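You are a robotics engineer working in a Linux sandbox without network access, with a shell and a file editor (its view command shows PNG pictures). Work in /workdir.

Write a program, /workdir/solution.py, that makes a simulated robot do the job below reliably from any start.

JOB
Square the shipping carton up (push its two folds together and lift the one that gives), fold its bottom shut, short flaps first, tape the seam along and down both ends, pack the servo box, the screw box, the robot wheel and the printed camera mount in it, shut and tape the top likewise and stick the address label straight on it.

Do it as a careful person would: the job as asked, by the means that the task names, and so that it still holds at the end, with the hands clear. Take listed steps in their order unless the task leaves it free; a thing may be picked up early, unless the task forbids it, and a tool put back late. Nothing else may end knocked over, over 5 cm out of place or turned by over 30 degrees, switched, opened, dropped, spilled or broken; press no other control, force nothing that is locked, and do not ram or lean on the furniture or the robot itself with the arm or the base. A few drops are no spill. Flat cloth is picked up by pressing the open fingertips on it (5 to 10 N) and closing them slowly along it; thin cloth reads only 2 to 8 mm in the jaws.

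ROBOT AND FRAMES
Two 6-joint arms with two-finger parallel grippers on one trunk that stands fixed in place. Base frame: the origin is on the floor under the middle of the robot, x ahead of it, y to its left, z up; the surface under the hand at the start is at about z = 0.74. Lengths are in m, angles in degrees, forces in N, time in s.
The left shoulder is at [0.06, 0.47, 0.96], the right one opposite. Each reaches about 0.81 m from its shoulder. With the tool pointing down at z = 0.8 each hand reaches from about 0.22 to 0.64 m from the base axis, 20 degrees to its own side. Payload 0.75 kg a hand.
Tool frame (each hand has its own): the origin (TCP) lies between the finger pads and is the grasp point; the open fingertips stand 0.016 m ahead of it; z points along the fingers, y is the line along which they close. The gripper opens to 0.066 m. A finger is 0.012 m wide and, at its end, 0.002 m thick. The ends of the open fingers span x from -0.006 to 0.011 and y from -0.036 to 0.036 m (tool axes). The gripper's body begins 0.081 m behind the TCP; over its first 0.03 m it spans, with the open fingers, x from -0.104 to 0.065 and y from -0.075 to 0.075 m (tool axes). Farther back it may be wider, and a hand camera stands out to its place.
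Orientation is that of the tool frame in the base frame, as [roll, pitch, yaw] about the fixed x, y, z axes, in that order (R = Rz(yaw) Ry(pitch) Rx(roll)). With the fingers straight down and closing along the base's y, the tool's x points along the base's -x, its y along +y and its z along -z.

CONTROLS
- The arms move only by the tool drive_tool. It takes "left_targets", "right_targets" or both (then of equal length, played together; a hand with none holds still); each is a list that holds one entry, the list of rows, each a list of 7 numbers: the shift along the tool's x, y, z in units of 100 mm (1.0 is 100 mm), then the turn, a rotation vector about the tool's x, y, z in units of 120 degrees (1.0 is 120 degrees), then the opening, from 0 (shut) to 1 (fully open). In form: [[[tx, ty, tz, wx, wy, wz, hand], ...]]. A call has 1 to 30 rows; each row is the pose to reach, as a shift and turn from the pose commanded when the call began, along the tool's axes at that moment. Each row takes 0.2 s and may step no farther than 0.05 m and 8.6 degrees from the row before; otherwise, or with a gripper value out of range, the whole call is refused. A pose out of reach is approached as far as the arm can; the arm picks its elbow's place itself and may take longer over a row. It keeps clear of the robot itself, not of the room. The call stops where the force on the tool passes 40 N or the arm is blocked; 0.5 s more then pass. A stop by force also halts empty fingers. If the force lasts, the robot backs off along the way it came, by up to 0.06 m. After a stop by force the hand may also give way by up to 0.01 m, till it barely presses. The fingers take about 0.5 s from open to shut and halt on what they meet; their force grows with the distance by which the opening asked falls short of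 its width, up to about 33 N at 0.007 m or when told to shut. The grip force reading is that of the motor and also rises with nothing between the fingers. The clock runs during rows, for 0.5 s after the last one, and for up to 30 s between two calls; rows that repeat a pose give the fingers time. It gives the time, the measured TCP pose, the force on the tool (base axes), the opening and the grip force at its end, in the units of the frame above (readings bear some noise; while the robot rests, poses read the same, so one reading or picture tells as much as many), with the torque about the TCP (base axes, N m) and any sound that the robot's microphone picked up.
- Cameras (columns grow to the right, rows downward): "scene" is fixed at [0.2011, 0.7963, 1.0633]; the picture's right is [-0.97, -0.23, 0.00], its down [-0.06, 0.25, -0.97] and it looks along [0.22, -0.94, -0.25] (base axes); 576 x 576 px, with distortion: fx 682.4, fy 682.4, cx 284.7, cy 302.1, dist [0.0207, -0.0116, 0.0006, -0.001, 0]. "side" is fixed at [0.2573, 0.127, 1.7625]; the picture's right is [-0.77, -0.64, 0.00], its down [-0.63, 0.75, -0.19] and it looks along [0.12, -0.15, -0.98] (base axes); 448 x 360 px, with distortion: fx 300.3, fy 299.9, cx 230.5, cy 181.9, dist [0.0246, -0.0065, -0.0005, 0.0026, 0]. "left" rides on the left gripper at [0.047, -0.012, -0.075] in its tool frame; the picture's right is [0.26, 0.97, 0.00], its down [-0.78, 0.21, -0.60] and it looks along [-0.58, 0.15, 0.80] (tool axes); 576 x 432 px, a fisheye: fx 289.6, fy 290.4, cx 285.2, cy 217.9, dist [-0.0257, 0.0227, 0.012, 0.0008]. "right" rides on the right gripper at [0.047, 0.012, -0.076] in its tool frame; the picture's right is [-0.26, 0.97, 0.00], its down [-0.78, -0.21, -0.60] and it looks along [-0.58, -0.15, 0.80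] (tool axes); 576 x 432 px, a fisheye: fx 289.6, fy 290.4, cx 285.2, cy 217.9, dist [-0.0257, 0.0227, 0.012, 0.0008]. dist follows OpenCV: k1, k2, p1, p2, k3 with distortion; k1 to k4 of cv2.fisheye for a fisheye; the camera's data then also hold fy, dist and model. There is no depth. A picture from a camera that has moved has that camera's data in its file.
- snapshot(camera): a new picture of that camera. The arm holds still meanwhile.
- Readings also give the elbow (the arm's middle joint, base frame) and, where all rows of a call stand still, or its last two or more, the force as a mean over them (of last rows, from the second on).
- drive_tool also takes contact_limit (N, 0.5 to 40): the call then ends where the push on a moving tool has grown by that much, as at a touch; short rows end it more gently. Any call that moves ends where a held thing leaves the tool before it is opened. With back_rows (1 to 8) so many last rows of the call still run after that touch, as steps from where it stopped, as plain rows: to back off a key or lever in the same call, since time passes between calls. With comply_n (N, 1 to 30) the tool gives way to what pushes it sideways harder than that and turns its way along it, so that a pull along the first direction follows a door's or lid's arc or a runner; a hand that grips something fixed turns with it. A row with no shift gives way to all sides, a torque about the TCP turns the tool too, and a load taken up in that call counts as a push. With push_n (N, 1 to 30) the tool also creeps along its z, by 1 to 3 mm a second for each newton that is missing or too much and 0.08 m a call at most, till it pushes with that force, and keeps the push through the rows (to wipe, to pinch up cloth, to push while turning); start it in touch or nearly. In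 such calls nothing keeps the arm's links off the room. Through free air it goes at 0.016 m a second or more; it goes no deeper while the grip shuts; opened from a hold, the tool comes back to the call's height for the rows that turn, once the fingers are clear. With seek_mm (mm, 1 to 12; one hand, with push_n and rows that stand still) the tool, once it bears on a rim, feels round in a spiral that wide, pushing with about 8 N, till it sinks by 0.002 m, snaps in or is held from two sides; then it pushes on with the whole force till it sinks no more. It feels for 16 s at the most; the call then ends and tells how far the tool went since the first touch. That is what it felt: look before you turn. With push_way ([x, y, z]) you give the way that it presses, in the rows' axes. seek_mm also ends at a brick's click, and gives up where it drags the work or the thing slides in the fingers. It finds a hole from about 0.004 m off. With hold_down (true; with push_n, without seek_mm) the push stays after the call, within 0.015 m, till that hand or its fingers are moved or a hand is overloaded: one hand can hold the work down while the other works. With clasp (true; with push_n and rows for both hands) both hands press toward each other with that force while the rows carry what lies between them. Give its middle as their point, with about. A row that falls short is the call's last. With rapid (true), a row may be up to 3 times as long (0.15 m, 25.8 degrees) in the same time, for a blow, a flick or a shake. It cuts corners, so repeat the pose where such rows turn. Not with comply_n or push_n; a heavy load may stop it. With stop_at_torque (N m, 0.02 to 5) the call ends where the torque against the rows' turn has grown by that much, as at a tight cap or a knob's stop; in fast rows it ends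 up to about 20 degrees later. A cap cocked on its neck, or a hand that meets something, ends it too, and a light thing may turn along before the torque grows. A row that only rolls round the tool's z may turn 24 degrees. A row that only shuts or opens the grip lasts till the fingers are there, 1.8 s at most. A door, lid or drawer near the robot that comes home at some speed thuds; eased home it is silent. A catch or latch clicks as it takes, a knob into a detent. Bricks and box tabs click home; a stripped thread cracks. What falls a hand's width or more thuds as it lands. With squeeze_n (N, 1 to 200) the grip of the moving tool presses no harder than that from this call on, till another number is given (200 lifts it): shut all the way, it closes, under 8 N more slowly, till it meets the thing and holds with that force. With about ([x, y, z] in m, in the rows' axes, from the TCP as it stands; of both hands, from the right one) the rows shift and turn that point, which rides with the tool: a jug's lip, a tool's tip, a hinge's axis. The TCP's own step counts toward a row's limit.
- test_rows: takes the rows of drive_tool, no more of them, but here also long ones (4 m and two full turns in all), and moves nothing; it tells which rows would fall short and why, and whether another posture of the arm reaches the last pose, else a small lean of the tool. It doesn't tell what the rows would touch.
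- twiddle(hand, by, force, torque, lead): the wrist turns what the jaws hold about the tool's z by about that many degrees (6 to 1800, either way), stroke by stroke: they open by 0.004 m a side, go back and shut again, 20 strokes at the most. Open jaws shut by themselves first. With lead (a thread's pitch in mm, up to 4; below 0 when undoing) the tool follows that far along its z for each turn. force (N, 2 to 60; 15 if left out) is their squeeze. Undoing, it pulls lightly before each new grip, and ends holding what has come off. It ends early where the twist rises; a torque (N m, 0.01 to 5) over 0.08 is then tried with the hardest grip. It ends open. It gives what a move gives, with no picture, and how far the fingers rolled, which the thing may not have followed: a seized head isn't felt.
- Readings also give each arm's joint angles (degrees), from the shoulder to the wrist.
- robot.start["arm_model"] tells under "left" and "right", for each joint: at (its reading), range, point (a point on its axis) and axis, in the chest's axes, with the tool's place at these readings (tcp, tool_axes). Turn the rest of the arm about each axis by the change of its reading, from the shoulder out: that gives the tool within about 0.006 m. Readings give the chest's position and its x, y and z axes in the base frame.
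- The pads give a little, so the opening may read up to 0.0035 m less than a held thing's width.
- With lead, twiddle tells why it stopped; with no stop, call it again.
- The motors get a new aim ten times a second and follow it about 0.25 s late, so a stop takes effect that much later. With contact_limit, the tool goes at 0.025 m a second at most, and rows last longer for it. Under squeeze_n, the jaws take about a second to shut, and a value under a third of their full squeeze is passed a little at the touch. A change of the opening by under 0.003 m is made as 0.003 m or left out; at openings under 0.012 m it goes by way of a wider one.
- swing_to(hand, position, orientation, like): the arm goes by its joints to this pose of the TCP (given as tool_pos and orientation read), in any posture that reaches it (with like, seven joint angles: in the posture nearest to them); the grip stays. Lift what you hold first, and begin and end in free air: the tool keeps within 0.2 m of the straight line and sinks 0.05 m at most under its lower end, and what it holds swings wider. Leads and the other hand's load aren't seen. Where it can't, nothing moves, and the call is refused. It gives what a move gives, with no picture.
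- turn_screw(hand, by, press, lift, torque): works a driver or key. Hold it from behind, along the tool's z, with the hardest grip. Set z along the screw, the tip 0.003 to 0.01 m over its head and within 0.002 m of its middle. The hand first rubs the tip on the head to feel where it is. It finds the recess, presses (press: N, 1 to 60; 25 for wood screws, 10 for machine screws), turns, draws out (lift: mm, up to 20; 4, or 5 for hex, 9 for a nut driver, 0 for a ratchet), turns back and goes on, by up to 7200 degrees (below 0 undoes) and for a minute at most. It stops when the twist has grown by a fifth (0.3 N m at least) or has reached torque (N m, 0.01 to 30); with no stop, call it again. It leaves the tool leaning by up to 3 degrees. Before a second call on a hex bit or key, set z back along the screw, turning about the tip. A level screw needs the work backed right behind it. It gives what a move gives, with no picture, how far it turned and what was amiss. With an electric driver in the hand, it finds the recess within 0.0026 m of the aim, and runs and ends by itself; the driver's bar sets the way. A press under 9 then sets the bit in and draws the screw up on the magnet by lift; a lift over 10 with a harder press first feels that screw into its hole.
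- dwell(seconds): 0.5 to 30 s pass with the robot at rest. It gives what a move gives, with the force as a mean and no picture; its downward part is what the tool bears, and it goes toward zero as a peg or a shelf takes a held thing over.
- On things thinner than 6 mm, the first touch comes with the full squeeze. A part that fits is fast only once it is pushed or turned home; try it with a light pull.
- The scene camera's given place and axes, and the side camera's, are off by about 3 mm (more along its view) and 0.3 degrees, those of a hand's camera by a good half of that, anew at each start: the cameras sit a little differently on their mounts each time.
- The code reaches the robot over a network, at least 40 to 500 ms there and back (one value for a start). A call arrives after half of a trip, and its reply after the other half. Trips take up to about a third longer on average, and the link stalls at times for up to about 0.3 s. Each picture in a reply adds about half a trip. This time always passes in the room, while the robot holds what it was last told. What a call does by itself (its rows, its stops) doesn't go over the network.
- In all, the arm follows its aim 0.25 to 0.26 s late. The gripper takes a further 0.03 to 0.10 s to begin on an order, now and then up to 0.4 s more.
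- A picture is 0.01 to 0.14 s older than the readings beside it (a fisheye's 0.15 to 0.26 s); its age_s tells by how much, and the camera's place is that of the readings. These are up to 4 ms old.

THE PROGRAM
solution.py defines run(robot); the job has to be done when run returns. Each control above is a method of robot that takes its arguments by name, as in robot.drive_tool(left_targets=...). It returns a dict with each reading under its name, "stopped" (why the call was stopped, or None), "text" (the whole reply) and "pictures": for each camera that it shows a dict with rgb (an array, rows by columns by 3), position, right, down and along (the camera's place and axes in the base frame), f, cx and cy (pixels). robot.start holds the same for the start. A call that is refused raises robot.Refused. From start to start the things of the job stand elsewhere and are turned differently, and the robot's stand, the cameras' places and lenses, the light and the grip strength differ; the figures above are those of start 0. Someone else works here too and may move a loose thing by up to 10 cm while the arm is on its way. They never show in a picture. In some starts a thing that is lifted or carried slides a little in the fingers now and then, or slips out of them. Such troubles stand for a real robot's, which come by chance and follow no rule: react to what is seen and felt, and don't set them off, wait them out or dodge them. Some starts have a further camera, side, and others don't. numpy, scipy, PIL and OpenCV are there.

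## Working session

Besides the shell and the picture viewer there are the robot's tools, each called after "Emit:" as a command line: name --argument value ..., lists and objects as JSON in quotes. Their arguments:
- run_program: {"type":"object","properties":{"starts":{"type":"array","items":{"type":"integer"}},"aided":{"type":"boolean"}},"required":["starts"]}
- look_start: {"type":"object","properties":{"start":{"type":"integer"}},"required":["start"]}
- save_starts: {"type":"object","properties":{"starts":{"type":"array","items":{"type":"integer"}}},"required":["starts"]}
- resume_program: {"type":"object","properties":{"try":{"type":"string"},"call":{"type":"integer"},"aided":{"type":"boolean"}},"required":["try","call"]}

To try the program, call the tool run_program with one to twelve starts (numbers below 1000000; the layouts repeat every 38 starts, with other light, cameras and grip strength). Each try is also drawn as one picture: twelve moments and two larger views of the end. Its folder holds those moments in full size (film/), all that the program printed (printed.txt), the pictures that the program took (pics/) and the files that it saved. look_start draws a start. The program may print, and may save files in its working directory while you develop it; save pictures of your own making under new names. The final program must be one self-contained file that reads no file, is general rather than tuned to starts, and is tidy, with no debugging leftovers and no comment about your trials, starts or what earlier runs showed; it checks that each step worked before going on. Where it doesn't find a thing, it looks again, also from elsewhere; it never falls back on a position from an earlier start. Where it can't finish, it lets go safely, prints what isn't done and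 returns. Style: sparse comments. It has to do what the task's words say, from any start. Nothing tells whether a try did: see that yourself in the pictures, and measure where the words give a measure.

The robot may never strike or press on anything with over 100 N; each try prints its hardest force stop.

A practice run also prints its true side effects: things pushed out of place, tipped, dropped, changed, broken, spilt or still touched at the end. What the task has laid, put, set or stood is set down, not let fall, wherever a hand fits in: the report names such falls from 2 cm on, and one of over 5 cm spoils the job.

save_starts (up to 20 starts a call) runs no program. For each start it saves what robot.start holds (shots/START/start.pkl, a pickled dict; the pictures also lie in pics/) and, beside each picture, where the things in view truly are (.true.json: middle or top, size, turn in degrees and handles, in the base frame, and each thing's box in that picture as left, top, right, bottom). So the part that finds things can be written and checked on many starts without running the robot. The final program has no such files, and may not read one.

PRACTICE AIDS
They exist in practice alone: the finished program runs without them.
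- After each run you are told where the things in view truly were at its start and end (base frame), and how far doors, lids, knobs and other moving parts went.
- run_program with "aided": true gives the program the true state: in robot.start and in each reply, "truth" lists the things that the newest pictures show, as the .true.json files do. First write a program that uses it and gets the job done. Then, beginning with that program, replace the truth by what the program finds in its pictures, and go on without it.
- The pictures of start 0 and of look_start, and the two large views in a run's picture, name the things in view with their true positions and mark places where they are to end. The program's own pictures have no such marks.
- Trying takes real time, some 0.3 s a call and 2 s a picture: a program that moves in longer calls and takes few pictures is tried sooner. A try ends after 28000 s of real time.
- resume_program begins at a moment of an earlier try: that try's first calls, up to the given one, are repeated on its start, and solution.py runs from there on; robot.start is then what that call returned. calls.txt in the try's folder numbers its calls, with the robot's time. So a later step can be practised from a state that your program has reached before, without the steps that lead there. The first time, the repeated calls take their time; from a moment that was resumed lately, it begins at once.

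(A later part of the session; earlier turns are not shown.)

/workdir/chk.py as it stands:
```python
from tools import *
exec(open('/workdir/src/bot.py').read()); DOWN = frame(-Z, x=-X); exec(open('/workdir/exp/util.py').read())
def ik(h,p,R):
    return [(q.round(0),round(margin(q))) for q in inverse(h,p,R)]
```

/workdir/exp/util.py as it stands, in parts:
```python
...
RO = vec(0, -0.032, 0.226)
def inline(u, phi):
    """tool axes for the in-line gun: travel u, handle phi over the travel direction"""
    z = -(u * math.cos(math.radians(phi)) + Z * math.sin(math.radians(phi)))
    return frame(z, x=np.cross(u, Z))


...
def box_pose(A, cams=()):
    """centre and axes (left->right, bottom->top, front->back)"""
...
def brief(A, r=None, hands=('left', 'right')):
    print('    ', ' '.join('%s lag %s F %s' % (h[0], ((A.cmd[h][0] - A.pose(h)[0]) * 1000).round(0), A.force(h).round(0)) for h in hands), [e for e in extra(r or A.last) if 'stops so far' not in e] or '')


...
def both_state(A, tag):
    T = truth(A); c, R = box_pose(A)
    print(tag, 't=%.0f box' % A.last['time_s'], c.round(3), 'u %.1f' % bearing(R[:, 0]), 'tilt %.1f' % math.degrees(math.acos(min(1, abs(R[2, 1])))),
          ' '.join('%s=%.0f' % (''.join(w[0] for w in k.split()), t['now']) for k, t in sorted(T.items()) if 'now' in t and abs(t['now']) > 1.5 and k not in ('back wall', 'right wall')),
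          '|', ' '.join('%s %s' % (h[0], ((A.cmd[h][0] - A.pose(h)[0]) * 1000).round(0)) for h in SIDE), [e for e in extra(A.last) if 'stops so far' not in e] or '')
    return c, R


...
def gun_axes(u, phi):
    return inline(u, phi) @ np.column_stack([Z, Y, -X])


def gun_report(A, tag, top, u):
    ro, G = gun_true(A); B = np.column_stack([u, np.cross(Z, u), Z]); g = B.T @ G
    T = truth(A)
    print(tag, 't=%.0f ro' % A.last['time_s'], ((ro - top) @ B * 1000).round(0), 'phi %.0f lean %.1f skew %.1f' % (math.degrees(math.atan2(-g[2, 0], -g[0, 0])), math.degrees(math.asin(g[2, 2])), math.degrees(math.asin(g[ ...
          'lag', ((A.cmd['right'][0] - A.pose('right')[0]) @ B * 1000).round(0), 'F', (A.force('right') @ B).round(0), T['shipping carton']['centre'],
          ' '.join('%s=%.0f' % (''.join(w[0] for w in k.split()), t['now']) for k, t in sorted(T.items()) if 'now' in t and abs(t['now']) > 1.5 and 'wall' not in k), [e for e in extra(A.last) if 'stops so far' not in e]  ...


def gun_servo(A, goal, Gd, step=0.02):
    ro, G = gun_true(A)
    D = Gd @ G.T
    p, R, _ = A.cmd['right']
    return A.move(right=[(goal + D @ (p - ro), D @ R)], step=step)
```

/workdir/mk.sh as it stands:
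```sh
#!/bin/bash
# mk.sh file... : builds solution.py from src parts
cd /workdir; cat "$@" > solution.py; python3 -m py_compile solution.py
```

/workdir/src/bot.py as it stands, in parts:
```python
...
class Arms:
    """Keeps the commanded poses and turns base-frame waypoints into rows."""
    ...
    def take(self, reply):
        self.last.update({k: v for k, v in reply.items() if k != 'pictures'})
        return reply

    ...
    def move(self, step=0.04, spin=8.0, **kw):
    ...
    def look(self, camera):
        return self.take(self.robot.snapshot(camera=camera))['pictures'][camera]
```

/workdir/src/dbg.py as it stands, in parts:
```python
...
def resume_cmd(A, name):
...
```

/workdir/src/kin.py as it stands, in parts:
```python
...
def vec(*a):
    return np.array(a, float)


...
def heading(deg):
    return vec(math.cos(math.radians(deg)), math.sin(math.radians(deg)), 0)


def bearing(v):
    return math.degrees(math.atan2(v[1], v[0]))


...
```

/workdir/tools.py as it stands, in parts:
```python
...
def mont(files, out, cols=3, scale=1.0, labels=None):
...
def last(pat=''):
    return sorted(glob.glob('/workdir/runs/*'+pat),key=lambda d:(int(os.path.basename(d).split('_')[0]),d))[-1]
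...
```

Emit:
resume_program --try "036_start1" --call 216 --aided true

```text
start 1: the program ran to its end; ended at 281 s after 21 calls; force stops 0; side effects: order back bottom is still touched; order front bottom is still touched; tape gun is still touched; picture: runs/037_start1/film.png
truly, at the start (base frame, m): shipping carton middle [0.392, -0.043, 0.742], turned -77.0 degrees; servo box middle [0.318, 0.176, 0.754], turned -115.0 degrees; shipping carton inside top [0.349, -0.053, 0.818], turned -77.0 degrees; screw box middle [0.414, 0.184, 0.756], turned -37.0 degrees; robot wheel middle [0.418, 0.288, 0.751], turned 68.0 degrees; printed camera mount middle [0.33, 0.297, 0.757], turned 37.0 degrees; address label middle [0.592, 0.253, 0.815], turned -87.0 degrees; shipping carton left bottom flap middle [0.303, -0.032, 0.748], turned to 0.0 degrees (shut 90.0, open 0.0); shipping carton front bottom flap middle [0.305, -0.062, 0.742], turned to 0.0 degrees (shut 90.0, open 0.0); shipping carton left wall middle [0.385, -0.013, 0.748], turned to 2.0 degrees (shut 90.0, open 0.0); shipping carton back bottom flap middle [0.339, -0.208, 0.751], turned to 0.0 degrees (shut 90.0, open 0.0); shipping carton back wall middle [0.425, -0.189, 0.751], turned to 178.0 degrees (shut 90.0, open 0.0); shipping carton right bottom flap middle [0.349, -0.237, 0.744], turned to -0.0 degrees (shut 90.0, open 0.0); shipping carton left top flap middle [0.468, 0.005, 0.748], turned to 0.0 degrees (shut 90.0, open 0.0); shipping carton front top flap middle [0.479, -0.023, 0.742], turned to 0.0 degrees (shut 90.0, open 0.0); shipping carton back top flap middle [0.512, -0.169, 0.751], turned to 0.0 degrees (shut 90.0, open 0.0)
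truly, at the end (base frame, m): shipping carton middle [0.303, -0.154, 0.866], turned -88.0 degrees; servo box middle [0.318, 0.176, 0.754], turned -115.0 degrees; shipping carton inside top [0.38, -0.151, 0.911], turned -88.0 degrees; screw box middle [0.414, 0.184, 0.756], turned -37.0 degrees; robot wheel middle [0.418, 0.288, 0.751], turned 68.0 degrees; printed camera mount middle [0.33, 0.297, 0.757], turned 37.0 degrees; address label middle [0.592, 0.253, 0.815], turned -87.0 degrees; shipping carton left bottom flap middle [0.378, -0.082, 0.912], turned to 91.1 degrees (shut 90.0, open 0.0); shipping carton left wall middle [0.376, -0.044, 0.866], turned to 90.1 degrees (shut 90.0, open 0.0); shipping carton back bottom flap middle [0.419, -0.149, 0.917], turned to 90.4 degrees (shut 90.0, open 0.0); shipping carton front bottom flap middle [0.341, -0.152, 0.917], turned to 90.3 degrees (shut 90.0, open 0.0); red tape gun middle [0.394, -0.443, 0.938], turned 94.0 degrees; shipping carton back wall middle [0.457, -0.148, 0.866], turned to 89.9 degrees (shut 90.0, open 0.0); shipping carton right bottom flap middle [0.382, -0.22, 0.913], turned to 91.1 degrees (shut 90.0, open 0.0); shipping carton left top flap middle [0.376, -0.044, 0.782], turned to 0.0 degrees (shut 90.0, open 0.0); shipping carton back top flap middle [0.456, -0.148, 0.778], turned to 1.2 degrees (shut 90.0, open 0.0)
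truly, parts that move: shipping carton left bottom flap turns from 90 (shut) to 0 (open) degrees: 0 at the start, 0 to 91.1 on the way, 91.1 at the end; shipping carton front bottom flap turns from 90 (shut) to 0 (open) degrees: 0 at the start, 0 to 90.4 on the way, 90.3 at the end; shipping carton left wall turns from 90 (shut) to 0 (open) degrees: 2 at the start, 2 to 90.1 on the way, 90.1 at the end; shipping carton back bottom flap turns from 90 (shut) to 0 (open) degrees: 0 at the start, 0 to 90.4 on the way, 90.4 at the end; shipping carton back wall turns from 90 (shut) to 0 (open) degrees: 178 at the start, 89.9 to 178 on the way, 89.9 at the end; shipping carton right bottom flap turns from 90 (shut) to 0 (open) degrees: -0 at the start, -0 to 91.1 on the way, 91.1 at the end; shipping carton left top flap turns from 90 (shut) to 0 (open) degrees: 0 at the start, 0 to 0 on the way, 0 at the end; shipping carton front top flap turns from 90 (shut) to 0 (open) degrees: 0 at the start, 0 to 1.4 on the way, 1.3 at the end
to 140 -12 30 t=264 ro [146.  -6. -13.] phi 30 lean -0.0 skew -1.0 lag [-0.  1.  5.] F [-0.  0. -2.] [0.304, -0.155, 0.866] bbf=90 fbf=90 lbf=91 rbf=91 
to 128 -12 30 t=265 ro [129.  -2. -17.] phi 29 lean -0.0 skew -0.7 lag [-4. -0. 13.] F [ 6.  8. -6.] [0.304, -0.155, 0.866] bbf=90 fbf=90 lbf=91 rbf=91 
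to 120 -12 30 t=266 ro [123.   1. -15.] phi 31 lean 0.0 skew 0.1 lag [-6. -1. 14.] F [ 7.  8. -6.] [0.304, -0.155, 0.866] bbf=90 fbf=90 lbf=91 rbf=91 
to 117 -12 30 t=267 ro [121.   2. -13.] phi 30 lean -0.0 skew 0.7 lag [-9. -1. 14.] F [ 9.  8. -5.] [0.304, -0.154, 0.867] bbf=90 fbf=90 lbf=91 rbf=91 
to 118 -30 30 t=268 ro [119.   1. -24.] phi 31 lean -0.0 skew 0.9 lag [-9.  1.  7.] F [ 3. -1. -1.] [0.303, -0.152, 0.869] bbf=90 fbf=90 lbf=91 rbf=91 
to 140 -12 15 t=269 ro [130.  -7.  -5.] phi 14 lean -0.0 skew -1.2 lag [1. 3. 7.] F [-6. -5. -3.] [0.303, -0.154, 0.866] bbf=90 fbf=90 lbf=91 rbf=91 
to 128 -12 15 t=270 ro [131.   1. -12.] phi 14 lean -0.0 skew -0.1 lag [-3.  1.  8.] F [ 3.  4. -4.] [0.303, -0.154, 0.866] bbf=90 fbf=90 lbf=91 rbf=91 
to 120 -12 15 t=272 ro [121.   1. -17.] phi 15 lean -0.0 skew -0.0 lag [-4.  0. 13.] F [ 8.  8. -7.] [0.303, -0.154, 0.867] bbf=90 fbf=90 lbf=91 rbf=91 ['heard: rip']
to 117 -12 15 t=273 ro [121.   0. -14.] phi 15 lean 0.0 skew -0.1 lag [-7.  0. 14.] F [ 9.  7. -9.] [0.303, -0.153, 0.867] bbf=90 fbf=90 lbf=91 rbf=91 
to 118 -30 15 t=274 ro [119.   1. -23.] phi 16 lean 0.0 skew 0.6 lag [-7.  1.  6.] F [ 5.  1. -2.] [0.303, -0.151, 0.868] bbf=90 fbf=90 lbf=91 rbf=91 
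to 140 -12 0 t=275 ro [132.  -5. -10.] phi -0 lean -0.0 skew -0.6 lag [3. 4. 6.] F [-5. -6. -0.] [0.303, -0.154, 0.866] bbf=90 fbf=90 lbf=91 rbf=91 
to 128 -12 0 t=276 ro [131.  -0. -12.] phi -0 lean 0.0 skew -0.2 lag [-0.  3.  6.] F [ 1.  0. -2.] [0.303, -0.154, 0.866] bbf=90 fbf=90 lbf=91 rbf=91 
to 120 -12 0 t=277 ro [121.   2. -16.] phi -0 lean 0.0 skew 0.3 lag [-2.  2. 10.] F [ 5.  3. -6.] [0.303, -0.154, 0.867] bbf=90 fbf=90 lbf=91 rbf=91 
to 117 -12 0 t=278 ro [120.   2. -14.] phi -1 lean -0.0 skew 0.5 lag [-5.  2. 14.] F [  9.   7. -11.] [0.303, -0.153, 0.867] bbf=90 fbf=90 lbf=91 rbf=91 
to 118 -30 0 t=279 ro [119.   4. -20.] phi -0 lean -0.0 skew 0.9 lag [-6.  2.  4.] F [ 2. -2.  0.] [0.303, -0.152, 0.868] bbf=90 fbf=90 lbf=91 rbf=91 
to 160 -30 0 t=281 ro [152.  -1. -32.] phi 1 lean 0.0 skew -0.8 lag [3. 1. 5.] F [-4. -6.  0.] [0.303, -0.154, 0.866] bbf=90 fbf=90 lbf=91 rbf=91
```

```bash
cd /workdir; cat >> tools.py <<'EOF'
def zoom(cams=('scene',),crop=(330,250,530,450),scale=2.0,cols=4,g=0.6,d=None,sel=None,out='v/a.png'):
    d=d or last()
    f=[x for x in sorted(glob.glob(d+'/pics/*.png')) if any(c in os.path.basename(x) for c in cams) and not os.path.basename(x).startswith('000')]
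    if sel is not None: f=f[sel] if isinstance(sel,slice) else [f[i] for i in sel]
    ims=[np.clip((cv2.imread(x)[crop[1]:crop[3],crop[0]:crop[2]]/255.)**g*255,0,255).astype(np.uint8) for x in f]
    mont(ims,out,cols,scale,[os.path.basename(x)[:-4] for x in f])
EOF
python -c "
from chk import *
zoom()
"
```

```text
(no output)
```

View /workdir/v/a.png

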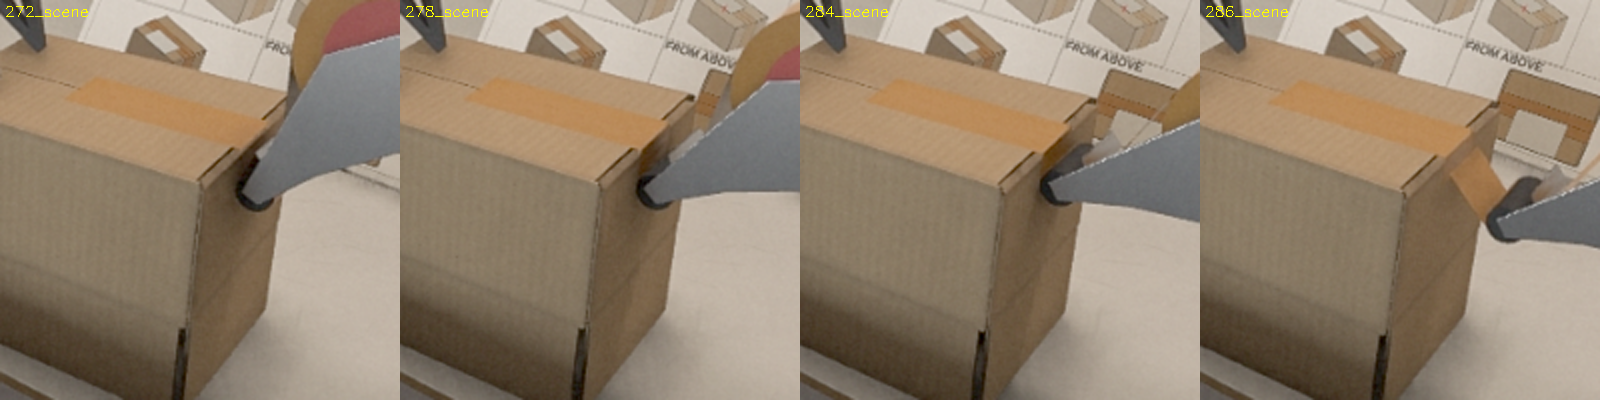

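```bash
cd /workdir
cat > exp/e19.py <<'EOF'


def run(robot):
    A = Arms(robot)
    resume_cmd(A, '033_start1')
    c, R = box_pose(A, ['side']); u = heading(bearing(R[:, 0])); w = np.cross(Z, u); top = vec(c[0], c[1], 0.919)
    def at(s, hh, phi=15):
        R = inline(u, phi)
        return (top + s * u + (hh + 0.012) * Z - R @ RO, R)
    def to(s, hh, phi, off=0, step=0.01):
        gun_servo(A, top + s * u + hh * Z + off * w, gun_axes(u, phi), step); gun_report(A, 'to %d %d %d' % (s * 1000, hh * 1000, phi), top, u)
    def by(ds, dw, dz):
        A.move(right=[(A.cmd['right'][0] + ds * u + dw * w + dz * Z,)], step=0.01); gun_report(A, 'by %d %d %d' % (ds * 1000, dw * 1000, dz * 1000), top, u)
    A.move(right=[(A.cmd['right'][0] + 0.08 * Z,)])
    A.move(right=[at(0.1, 0.1, 40), at(-0.02, 0.08)], step=0.03); A.look('left')
    to(-0.03, 0.04, 15); to(-0.03, 0.03, 15); to(-0.03, 0.02, 15)
    by(0, 0, -0.008); by(0, 0, -0.008); by(0, 0, -0.008)
    A.look('left')
    by(0.015, 0, 0); by(0.015, 0, 0)
    by(0.015, 0.012, 0); by(0.015, 0.004, 0); by(0.015, 0.004, 0); by(0.015, 0.004, 0)
    A.look('scene')
    by(0.015, -0.024, 0)
    to(0.1, 0.014, 15); to(0.112, 0.010, 14); to(0.118, 0.0, 12); to(0.119, -0.012, 12); to(0.118, -0.025, 12); to(0.118, -0.04, 12);  to(0.118, -0.055, 12)
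    A.look('scene')
    to(0.12, -0.055, 30); to(0.12, -0.055, 42); to(0.122, -0.055, 48); to(0.124, -0.055, 54)
    to(0.17, -0.04, 54)
    A.move(left=[(A.cmd['left'][0] + 0.07 * Z,)], step=0.02); A.take(robot.dwell(seconds=3)); both_state(A, 'let go')
    A.look('scene'); A.look('side')
EOF
./mk.sh src/kin.py src/bot.py src/cam.py src/dbg.py exp/util.py exp/e19.py
```

```text
(no output)
```

Emit:
resume_program --try "033_start1" --call 178 --aided true

```text
start 1: the program ran to its end; ended at 265 s after 36 calls; force stops 0; side effects: tape gun is still touched; picture: runs/038_start1/film.png
truly, at the start (base frame, m): shipping carton middle [0.392, -0.043, 0.742], turned -77.0 degrees; servo box middle [0.318, 0.176, 0.754], turned -115.0 degrees; shipping carton inside top [0.349, -0.053, 0.818], turned -77.0 degrees; screw box middle [0.414, 0.184, 0.756], turned -37.0 degrees; robot wheel middle [0.418, 0.288, 0.751], turned 68.0 degrees; printed camera mount middle [0.33, 0.297, 0.757], turned 37.0 degrees; address label middle [0.592, 0.253, 0.815], turned -87.0 degrees; shipping carton left bottom flap middle [0.303, -0.032, 0.748], turned to 0.0 degrees (shut 90.0, open 0.0); shipping carton front bottom flap middle [0.305, -0.062, 0.742], turned to 0.0 degrees (shut 90.0, open 0.0); shipping carton left wall middle [0.385, -0.013, 0.748], turned to 2.0 degrees (shut 90.0, open 0.0); shipping carton back bottom flap middle [0.339, -0.208, 0.751], turned to 0.0 degrees (shut 90.0, open 0.0); shipping carton back wall middle [0.425, -0.189, 0.751], turned to 178.0 degrees (shut 90.0, open 0.0); shipping carton right bottom flap middle [0.349, -0.237, 0.744], turned to -0.0 degrees (shut 90.0, open 0.0); shipping carton left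 top flap middle [0.468, 0.005, 0.748], turned to 0.0 degrees (shut 90.0, open 0.0); shipping carton front top flap middle [0.479, -0.023, 0.742], turned to 0.0 degrees (shut 90.0, open 0.0); shipping carton back top flap middle [0.512, -0.169, 0.751], turned to 0.0 degrees (shut 90.0, open 0.0)
truly, at the end (base frame, m): shipping carton middle [0.306, -0.157, 0.866], turned -86.0 degrees; servo box middle [0.318, 0.176, 0.754], turned -115.0 degrees; shipping carton inside top [0.382, -0.152, 0.911], turned -86.0 degrees; screw box middle [0.414, 0.184, 0.756], turned -37.0 degrees; robot wheel middle [0.418, 0.288, 0.751], turned 68.0 degrees; printed camera mount middle [0.33, 0.297, 0.757], turned 37.0 degrees; address label middle [0.592, 0.253, 0.815], turned -87.0 degrees; shipping carton left bottom flap middle [0.378, -0.083, 0.913], turned to 91.1 degrees (shut 90.0, open 0.0); shipping carton left wall middle [0.375, -0.045, 0.866], turned to 90.1 degrees (shut 90.0, open 0.0); shipping carton back bottom flap middle [0.421, -0.148, 0.917], turned to 90.3 degrees (shut 90.0, open 0.0); shipping carton front bottom flap middle [0.344, -0.154, 0.917], turned to 90.3 degrees (shut 90.0, open 0.0); red tape gun middle [0.4, -0.361, 1.032], turned 94.0 degrees; shipping carton back wall middle [0.459, -0.146, 0.866], turned to 89.9 degrees (shut 90.0, open 0.0); shipping carton right bottom flap middle [0.387, -0.22, 0.913], turned to 90.5 degrees (shut 90.0, open 0.0); shipping carton left top flap middle [0.375, -0.045, 0.782], turned to 0.0 degrees (shut 90.0, open 0.0); shipping carton right wall middle [0.39, -0.258, 0.866], turned to 90.1 degrees (shut 90.0, open 0.0)
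truly, parts that move: shipping carton left bottom flap turns from 90 (shut) to 0 (open) degrees: 0 at the start, 0 to 91.1 on the way, 91.1 at the end; shipping carton front bottom flap turns from 90 (shut) to 0 (open) degrees: 0 at the start, 0 to 90.3 on the way, 90.3 at the end; shipping carton left wall turns from 90 (shut) to 0 (open) degrees: 2 at the start, 2 to 90.1 on the way, 90.1 at the end; shipping carton back bottom flap turns from 90 (shut) to 0 (open) degrees: 0 at the start, 0 to 90.4 on the way, 90.3 at the end; shipping carton back wall turns from 90 (shut) to 0 (open) degrees: 178 at the start, 89.9 to 178 on the way, 89.9 at the end; shipping carton right bottom flap turns from 90 (shut) to 0 (open) degrees: -0 at the start, -0 to 90.5 on the way, 90.5 at the end; shipping carton left top flap turns from 90 (shut) to 0 (open) degrees: 0 at the start, 0 to 0 on the way, 0 at the end; shipping carton front top flap turns from 90 (shut) to 0 (open) degrees: 0 at the start, 0 to 0 on the way, 0 at the end
 lean -0.0 skew 0.7 lag [3. 2. 3.] F [-3. -6.  1.] [0.308, -0.16, 0.866] bbf=90 fbf=90 lbf=91 rbf=90 
by 15 4 0 t=240 ro [38. 20. 11.] phi 12 lean 0.0 skew 0.3 lag [4. 2. 4.] F [-5. -6.  1.] [0.308, -0.16, 0.866] bbf=90 fbf=90 lbf=91 rbf=90 
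by 15 4 0 t=241 ro [52. 27. 11.] phi 12 lean -0.0 skew 0.8 lag [4. 2. 4.] F [-5. -7.  1.] [0.308, -0.16, 0.866] bbf=90 fbf=90 lbf=91 rbf=90 
by 15 -24 0 t=243 ro [68. 11. 11.] phi 11 lean -0.0 skew 1.5 lag [ 2. -4.  9.] F [ 4.  9. -4.] [0.308, -0.16, 0.866] bbf=90 fbf=90 lbf=91 rbf=90 ['heard: snap, rip']
to 100 14 15 t=244 ro [99. -2. 10.] phi 15 lean -0.0 skew -0.0 lag [ 2. -1. 13.] F [-1.  1. -6.] [0.308, -0.16, 0.866] bbf=90 fbf=90 lbf=91 rbf=90 
to 112 10 14 t=245 ro [117.  -1.   3.] phi 17 lean -0.0 skew 0.0 lag [1. 1. 8.] F [-5. -6. -3.] [0.308, -0.16, 0.866] bbf=90 fbf=90 lbf=91 rbf=90 ['heard: rip']
to 118 0 12 t=247 ro [121.   0.  -2.] phi 13 lean -0.0 skew 0.0 lag [-0.  1.  8.] F [-1. -2. -1.] [0.308, -0.16, 0.866] bbf=90 fbf=90 lbf=91 rbf=90 
to 119 -12 12 t=248 ro [122.   2. -12.] phi 13 lean -0.0 skew 0.4 lag [-2.  0.  5.] F [ 1.  0. -1.] [0.308, -0.16, 0.867] bbf=90 fbf=90 lbf=91 rbf=90 
to 118 -25 12 t=249 ro [120.  -2. -24.] phi 12 lean -0.0 skew -0.4 lag [-5.  0.  4.] F [ 3.  0. -0.] [0.308, -0.159, 0.868] bbf=90 fbf=90 lbf=91 rbf=90 
to 118 -40 12 t=250 ro [118.  -1. -39.] phi 11 lean -0.0 skew 0.4 lag [-6.  2.  5.] F [ 5.  0. -0.] [0.307, -0.157, 0.869] bbf=90 fbf=90 lbf=91 rbf=90 
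to 118 -55 12 t=251 ro [120.   2. -58.] phi 13 lean -0.0 skew 0.8 lag [-7.  3.  6.] F [ 2. -3. -1.] [0.307, -0.157, 0.868] bbf=90 fbf=90 lbf=91 rbf=90 
to 120 -55 30 t=253 ro [122.  -2. -75.] phi 32 lean -0.0 skew -1.1 lag [-5.  2. 16.] F [ 2.  2. -9.] [0.307, -0.159, 0.866] bbf=90 fbf=90 lbf=91 rbf=90 
to 120 -55 42 t=255 ro [123.   2. -60.] phi 43 lean -0.0 skew -0.2 lag [-5.  1. 17.] F [ 3.  1. -8.] [0.307, -0.159, 0.866] bbf=90 fbf=90 lbf=91 rbf=90 
to 122 -55 48 t=256 ro [121.   1. -57.] phi 48 lean -0.0 skew -0.2 lag [-5. -1. 18.] F [ 3.  3. -7.] [0.307, -0.159, 0.866] bbf=90 fbf=90 lbf=91 rbf=90 
to 124 -55 54 t=258 ro [125.   2. -55.] phi 55 lean -0.0 skew 0.9 lag [-6. -1. 17.] F [ 3.  2. -8.] [0.307, -0.159, 0.866] bbf=90 fbf=90 lbf=91 rbf=90 
to 170 -40 54 t=260 ro [162.  -1. -30.] phi 53 lean 0.0 skew 0.4 lag [-0.  2.  9.] F [-3. -7. -8.] [0.307, -0.159, 0.866] bbf=90 fbf=90 lbf=91 rbf=90 
let go t=265 box [ 0.382 -0.151  0.866] u -85.9 tilt 0.5 bbf=90 fbf=90 lbf=91 lw=90 rbf=90 | l [-2. -2. 36.] r [1. 1. 8.]
```

```bash
cd /workdir; cut -c1-130 $(ls -d runs/* | tail -1)/printed.txt | head -12 | sed 's/\[0.3.*//' ; grep -c . $(ls -d runs/* | tail -1)/printed.txt; grep -n heard $(ls -d runs/* | tail -1)/printed.txt | cut -c1-20 | tr '\n' ' '; python -c "
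from chk import *
zoom(crop=(270,230,530,450),scale=2.4,cols=3)
"
```

```text
to -30 40 15 t=230 ro [-33.  -2.  42.] phi 14 lean -0.0 skew -0.4 lag [1. 1. 8.] F [ 0. -0. -1.] 
to -30 30 15 t=231 ro [-32.  -3.  34.] phi 14 lean 0.0 skew -0.8 lag [1. 1. 6.] F [ 0. -0. -1.] 
to -30 20 15 t=232 ro [-29.   1.  21.] phi 15 lean 0.0 skew 0.4 lag [0. 1. 5.] F [0. 1. 0.] 
by 0 0 -8 t=233 ro [-28.  -1.  13.] phi 15 lean 0.0 skew -0.4 lag [-1.  0.  6.] F [-0.  1. -1.] 
by 0 0 -8 t=234 ro [-30.   1.  10.] phi 14 lean 0.0 skew 0.4 lag [-0.  0.  2.] F [1. 1. 2.] 
by 0 0 -8 t=235 ro [-32.   1.  11.] phi 13 lean 0.0 skew 0.4 lag [0. 0. 0.] F [1. 2. 2.] 
by 15 0 0 t=236 ro [-21.  -1.  11.] phi 12 lean 0.0 skew 0.3 lag [3. 2. 3.] F [-3. -7.  1.] 
by 15 0 0 t=237 ro [-5. -0.  9.] phi 13 lean 0.0 skew 0.4 lag [3. 2. 3.] F [-4. -6.  0.] 
by 15 12 0 t=238 ro [ 9. 12. 11.] phi 12 lean 0.0 skew 0.4 lag [3. 3. 4.] F [-4. -7.  1.] 
by 15 4 0 t=239 ro [24. 17. 11.] phi 12 lean -0.0 skew 0.7 lag [3. 2. 3.] F [-3. -6.  1.] 
by 15 4 0 t=240 ro [38. 20. 11.] phi 12 lean 0.0 skew 0.3 lag [4. 2. 4.] F [-5. -6.  1.] 
by 15 4 0 t=241 ro [52. 27. 11.] phi 12 lean -0.0 skew 0.8 lag [4. 2. 4.] F [-5. -7.  1.] 
26
5:by 0 0 -8 t=234 ro 8:by 15 0 0 t=237 ro 9:by 15 12 0 t=238 r 13:by 15 -24 0 t=243 15:to 112 10 14 t=24 
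```

View /workdir/v/a.png

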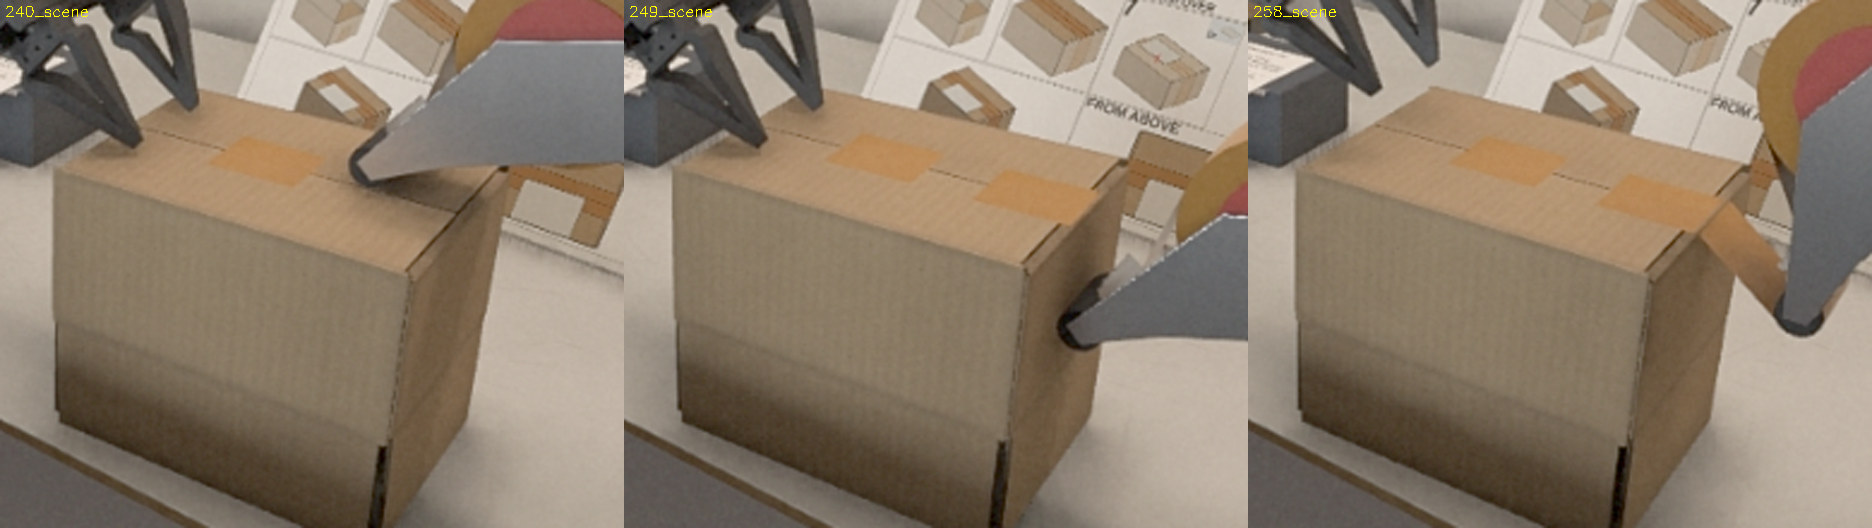

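```bash
cd /workdir
grep -n "24[5-9]\." runs/038_start1/calls.txt; cat > exp/e19.py <<'EOF'


def run(robot):
    A = Arms(robot)
    resume_cmd(A, '038_start1')
    c, R = box_pose(A, ['side']); u = heading(bearing(R[:, 0])); w = np.cross(Z, u); top = vec(c[0], c[1], 0.919)
    def to(s, hh, phi, off=0, step=0.01):
        gun_servo(A, top + s * u + hh * Z + off * w, gun_axes(u, phi), step); gun_report(A, 'to %d %d %d' % (s * 1000, hh * 1000, phi), top, u)
    def by(ds, dw, dz):
        A.move(right=[(A.cmd['right'][0] + ds * u + dw * w + dz * Z,)], step=0.01); gun_report(A, 'by %d %d %d' % (ds * 1000, dw * 1000, dz * 1000), top, u)
    p = A.cmd['left'][0]
    A.move(left=[(p + 0.035 * Z,), (p + 0.035 * Z + 0.05 * u,), (p + 0.05 * u - 0.005 * Z,)], step=0.02); brief(A)
    to(0.124, -0.008, 30)
    to(0.122, -0.008, 30)
    for k in range(4):
        by(-0.003, 0, 0)
    for k in range(5):
        by(0, 0, -0.012)
    A.look('scene')
    for phi in (42, 48, 54, 60):
        to(0.118 + max(0, phi - 47) * 0.0004, -0.06, phi)
    to(0.17, -0.04, 54)
    A.look('scene'); A.look('side')
EOF
./mk.sh src/kin.py src/bot.py src/cam.py src/dbg.py exp/util.py exp/e19.py
```

```text
199:199 245.2 s drive_tool
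200:200 246.6 s drive_tool
201:201 247.7 s drive_tool
202:202 248.8 s drive_tool
203:203 249.8 s drive_tool
```

Emit:
resume_program --try "038_start1" --call 200 --aided true

```text
start 1: the program ran to its end; ended at 269 s after 21 calls; force stops 0; side effects: order back bottom is still touched; order front bottom is still touched; tape gun is still touched; picture: runs/039_start1/film.png
truly, at the start (base frame, m): shipping carton middle [0.392, -0.043, 0.742], turned -77.0 degrees; servo box middle [0.318, 0.176, 0.754], turned -115.0 degrees; shipping carton inside top [0.349, -0.053, 0.818], turned -77.0 degrees; screw box middle [0.414, 0.184, 0.756], turned -37.0 degrees; robot wheel middle [0.418, 0.288, 0.751], turned 68.0 degrees; printed camera mount middle [0.33, 0.297, 0.757], turned 37.0 degrees; address label middle [0.592, 0.253, 0.815], turned -87.0 degrees; shipping carton left bottom flap middle [0.303, -0.032, 0.748], turned to 0.0 degrees (shut 90.0, open 0.0); shipping carton front bottom flap middle [0.305, -0.062, 0.742], turned to 0.0 degrees (shut 90.0, open 0.0); shipping carton left wall middle [0.385, -0.013, 0.748], turned to 2.0 degrees (shut 90.0, open 0.0); shipping carton back bottom flap middle [0.339, -0.208, 0.751], turned to 0.0 degrees (shut 90.0, open 0.0); shipping carton back wall middle [0.425, -0.189, 0.751], turned to 178.0 degrees (shut 90.0, open 0.0); shipping carton right bottom flap middle [0.349, -0.237, 0.744], turned to -0.0 degrees (shut 90.0, open 0.0); shipping carton left top flap middle [0.468, 0.005, 0.748], turned to 0.0 degrees (shut 90.0, open 0.0); shipping carton front top flap middle [0.479, -0.023, 0.742], turned to 0.0 degrees (shut 90.0, open 0.0); shipping carton back top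 flap middle [0.512, -0.169, 0.751], turned to 0.0 degrees (shut 90.0, open 0.0)
truly, at the end (base frame, m): shipping carton middle [0.308, -0.152, 0.866], turned -87.0 degrees; servo box middle [0.318, 0.176, 0.754], turned -115.0 degrees; shipping carton inside top [0.385, -0.147, 0.911], turned -87.0 degrees; screw box middle [0.414, 0.184, 0.756], turned -37.0 degrees; robot wheel middle [0.418, 0.288, 0.751], turned 68.0 degrees; printed camera mount middle [0.33, 0.297, 0.757], turned 37.0 degrees; address label middle [0.592, 0.253, 0.815], turned -87.0 degrees; shipping carton left bottom flap middle [0.381, -0.079, 0.913], turned to 91.1 degrees (shut 90.0, open 0.0); shipping carton front bottom flap middle [0.347, -0.15, 0.917], turned to 90.3 degrees (shut 90.0, open 0.0); shipping carton back bottom flap middle [0.424, -0.145, 0.917], turned to 90.4 degrees (shut 90.0, open 0.0); shipping carton right bottom flap middle [0.389, -0.216, 0.913], turned to 90.5 degrees (shut 90.0, open 0.0); shipping carton left wall middle [0.379, -0.04, 0.866], turned to 90.1 degrees (shut 90.0, open 0.0); shipping carton back wall middle [0.462, -0.142, 0.866], turned to 89.9 degrees (shut 90.0, open 0.0); red tape gun middle [0.396, -0.358, 1.03], turned 94.0 degrees; shipping carton right wall middle [0.392, -0.254, 0.866], turned to 90.1 degrees (shut 90.0, open 0.0); shipping carton left top flap middle [0.379, -0.04, 0.782], turned to 0.0 degrees (shut 90.0, open 0.0)
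truly, parts that move: shipping carton left bottom flap turns from 90 (shut) to 0 (open) degrees: 0 at the start, 0 to 91.1 on the way, 91.1 at the end; shipping carton front bottom flap turns from 90 (shut) to 0 (open) degrees: 0 at the start, 0 to 90.3 on the way, 90.3 at the end; shipping carton left wall turns from 90 (shut) to 0 (open) degrees: 2 at the start, 2 to 90.1 on the way, 90.1 at the end; shipping carton back bottom flap turns from 90 (shut) to 0 (open) degrees: 0 at the start, 0 to 90.4 on the way, 90.4 at the end; shipping carton back wall turns from 90 (shut) to 0 (open) degrees: 178 at the start, 89.9 to 178 on the way, 89.9 at the end; shipping carton right bottom flap turns from 90 (shut) to 0 (open) degrees: -0 at the start, -0 to 90.5 on the way, 90.5 at the end; shipping carton left top flap turns from 90 (shut) to 0 (open) degrees: 0 at the start, 0 to 0 on the way, 0 at the end; shipping carton front top flap turns from 90 (shut) to 0 (open) degrees: 0 at the start, 0 to 0 on the way, 0 at the end
     l lag [-5.  2. -7.] F [ 2. -3. 11.] r lag [1. 0. 8.] F [-6.  2. -2.] ['heard: rip']
to 124 -8 30 t=251 ro [124.   2. -14.] phi 30 lean -0.0 skew -0.2 lag [-3. -0. 16.] F [ 2.  3. -8.] [0.309, -0.16, 0.866] bbf=90 fbf=90 lbf=91 rbf=90 
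to 122 -8 30 t=252 ro [123.   2.  -9.] phi 30 lean -0.0 skew 0.3 lag [-4. -1. 16.] F [ 3.  5. -6.] [0.309, -0.16, 0.866] bbf=90 fbf=90 lbf=91 rbf=90 
by -3 0 0 t=253 ro [123.   1. -10.] phi 31 lean -0.0 skew 0.0 lag [-6. -1. 15.] F [ 5.  6. -6.] [0.309, -0.16, 0.866] bbf=90 fbf=90 lbf=91 rbf=90 
by -3 0 0 t=254 ro [122.   3. -11.] phi 31 lean -0.0 skew 0.3 lag [-7. -3. 15.] F [ 7.  8. -4.] [0.309, -0.16, 0.866] bbf=90 fbf=90 lbf=91 rbf=90 
by -3 0 0 t=255 ro [121.   3. -13.] phi 32 lean -0.0 skew 0.3 lag [-8. -2. 15.] F [ 7. 10. -4.] [0.309, -0.16, 0.866] bbf=90 fbf=90 lbf=91 rbf=90 
by -3 0 0 t=256 ro [122.   2. -18.] phi 33 lean -0.0 skew 0.3 lag [-8. -1. 16.] F [ 8.  8. -4.] [0.309, -0.16, 0.866] bbf=90 fbf=90 lbf=91 rbf=90 
by 0 0 -12 t=256 ro [122.   3. -26.] phi 34 lean 0.0 skew 0.9 lag [-7. -1. 10.] F [ 5.  5. -3.] [0.309, -0.16, 0.866] bbf=90 fbf=90 lbf=91 rbf=90 
by 0 0 -12 t=258 ro [121.   2. -35.] phi 34 lean -0.0 skew 1.2 lag [-5.  1.  6.] F [ 3.  3. -0.] [0.309, -0.16, 0.866] bbf=90 fbf=90 lbf=91 rbf=90 
by 0 0 -12 t=259 ro [123.   0. -47.] phi 34 lean -0.1 skew 1.0 lag [-5.  1.  5.] F [2. 0. 1.] [0.309, -0.16, 0.866] bbf=90 fbf=90 lbf=91 rbf=90 
by 0 0 -12 t=260 ro [123.  -0. -60.] phi 34 lean -0.0 skew 0.5 lag [-5.  1.  6.] F [ 3. -0. -0.] [0.309, -0.16, 0.866] bbf=90 fbf=90 lbf=91 rbf=90 
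by 0 0 -12 t=261 ro [121.  -1. -70.] phi 34 lean -0.0 skew 0.5 lag [-5.  1.  6.] F [3. 1. 1.] [0.309, -0.16, 0.866] bbf=90 fbf=90 lbf=91 rbf=90 
to 118 -60 42 t=263 ro [121.  -1. -76.] phi 43 lean -0.0 skew -1.1 lag [-6.  0. 18.] F [ 2.  1. -8.] [0.309, -0.16, 0.866] bbf=90 fbf=90 lbf=91 rbf=90 
to 118 -60 48 t=264 ro [123.   0. -64.] phi 49 lean -0.0 skew -0.3 lag [-6. -0. 19.] F [ 3.  2. -8.] [0.309, -0.16, 0.866] bbf=90 fbf=90 lbf=91 rbf=90 
to 120 -60 54 t=265 ro [126.   2. -61.] phi 54 lean 0.0 skew 0.0 lag [-10.  -1.  18.] F [ 5.  2. -5.] [0.309, -0.16, 0.866] bbf=90 fbf=90 lbf=91 rbf=90 ['heard: snap']
to 123 -60 60 t=267 ro [125.   2. -59.] phi 60 lean -0.0 skew 0.7 lag [-12.  -2.  16.] F [ 5.  1. -6.] [0.308, -0.152, 0.866] bbf=90 fbf=90 lbf=91 rbf=90 
to 170 -40 54 t=269 ro [162.  -5. -33.] phi 54 lean 0.1 skew -0.3 lag [-3.  2. 10.] F [-5. -8. -7.] [0.308, -0.152, 0.866] bbf=90 fbf=90 lbf=91 rbf=90
```

```bash
cd /workdir; python -c "
from chk import *
zoom(crop=(270,230,530,450),scale=2.4,cols=3)
"
```

```text
(no output)
```

View /workdir/v/a.png

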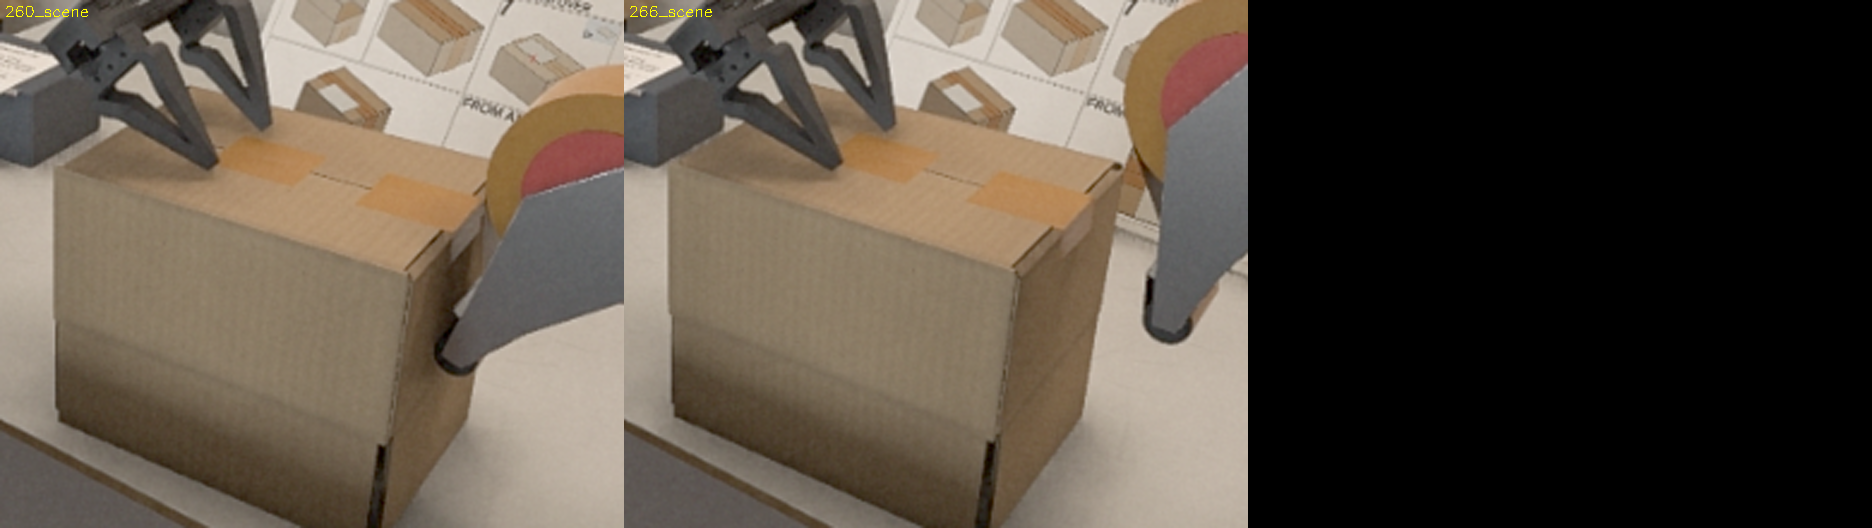

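```bash
cd /workdir; sed -n 199,204p runs/039_start1/calls.txt; cat > exp/e19.py <<'EOF'


def run(robot):
    A = Arms(robot)
    resume_cmd(A, '038_start1')
    c, R = box_pose(A, ['side']); u = heading(bearing(R[:, 0])); w = np.cross(Z, u); top = vec(c[0], c[1], 0.919)
    def to(s, hh, phi, off=0, step=0.01):
        gun_servo(A, top + s * u + hh * Z + off * w, gun_axes(u, phi), step); gun_report(A, 'to %d %d %d' % (s * 1000, hh * 1000, phi), top, u)
    def by(ds, dw, dz):
        A.move(right=[(A.cmd['right'][0] + ds * u + dw * w + dz * Z,)], step=0.01); gun_report(A, 'by %d %d %d' % (ds * 1000, dw * 1000, dz * 1000), top, u)
    p = A.cmd['left'][0]
    A.move(left=[(p + 0.035 * Z,), (p + 0.035 * Z + 0.05 * u,), (p + 0.05 * u - 0.005 * Z,)], step=0.02); brief(A)
    for k in range(3):
        by(-0.003, 0, -0.003)
    for k in range(7):
        by(0, 0, -0.01)
    A.look('scene')
    to(0.14, -0.06, 12)
    to(0.14, -0.06, 40)
    to(0.135, -0.06, 55)
    to(0.13, -0.06, 58)
    to(0.124, -0.06, 58)
    to(0.17, -0.04, 54)
    A.look('scene'); A.look('side')
EOF
./mk.sh src/kin.py src/bot.py src/cam.py src/dbg.py exp/util.py exp/e19.py
```

```text
199 245.2 s drive_tool
200 246.6 s drive_tool
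201 246.7 s snapshot
202 248.8 s drive_tool
203 251.2 s drive_tool
204 252.1 s drive_tool
```

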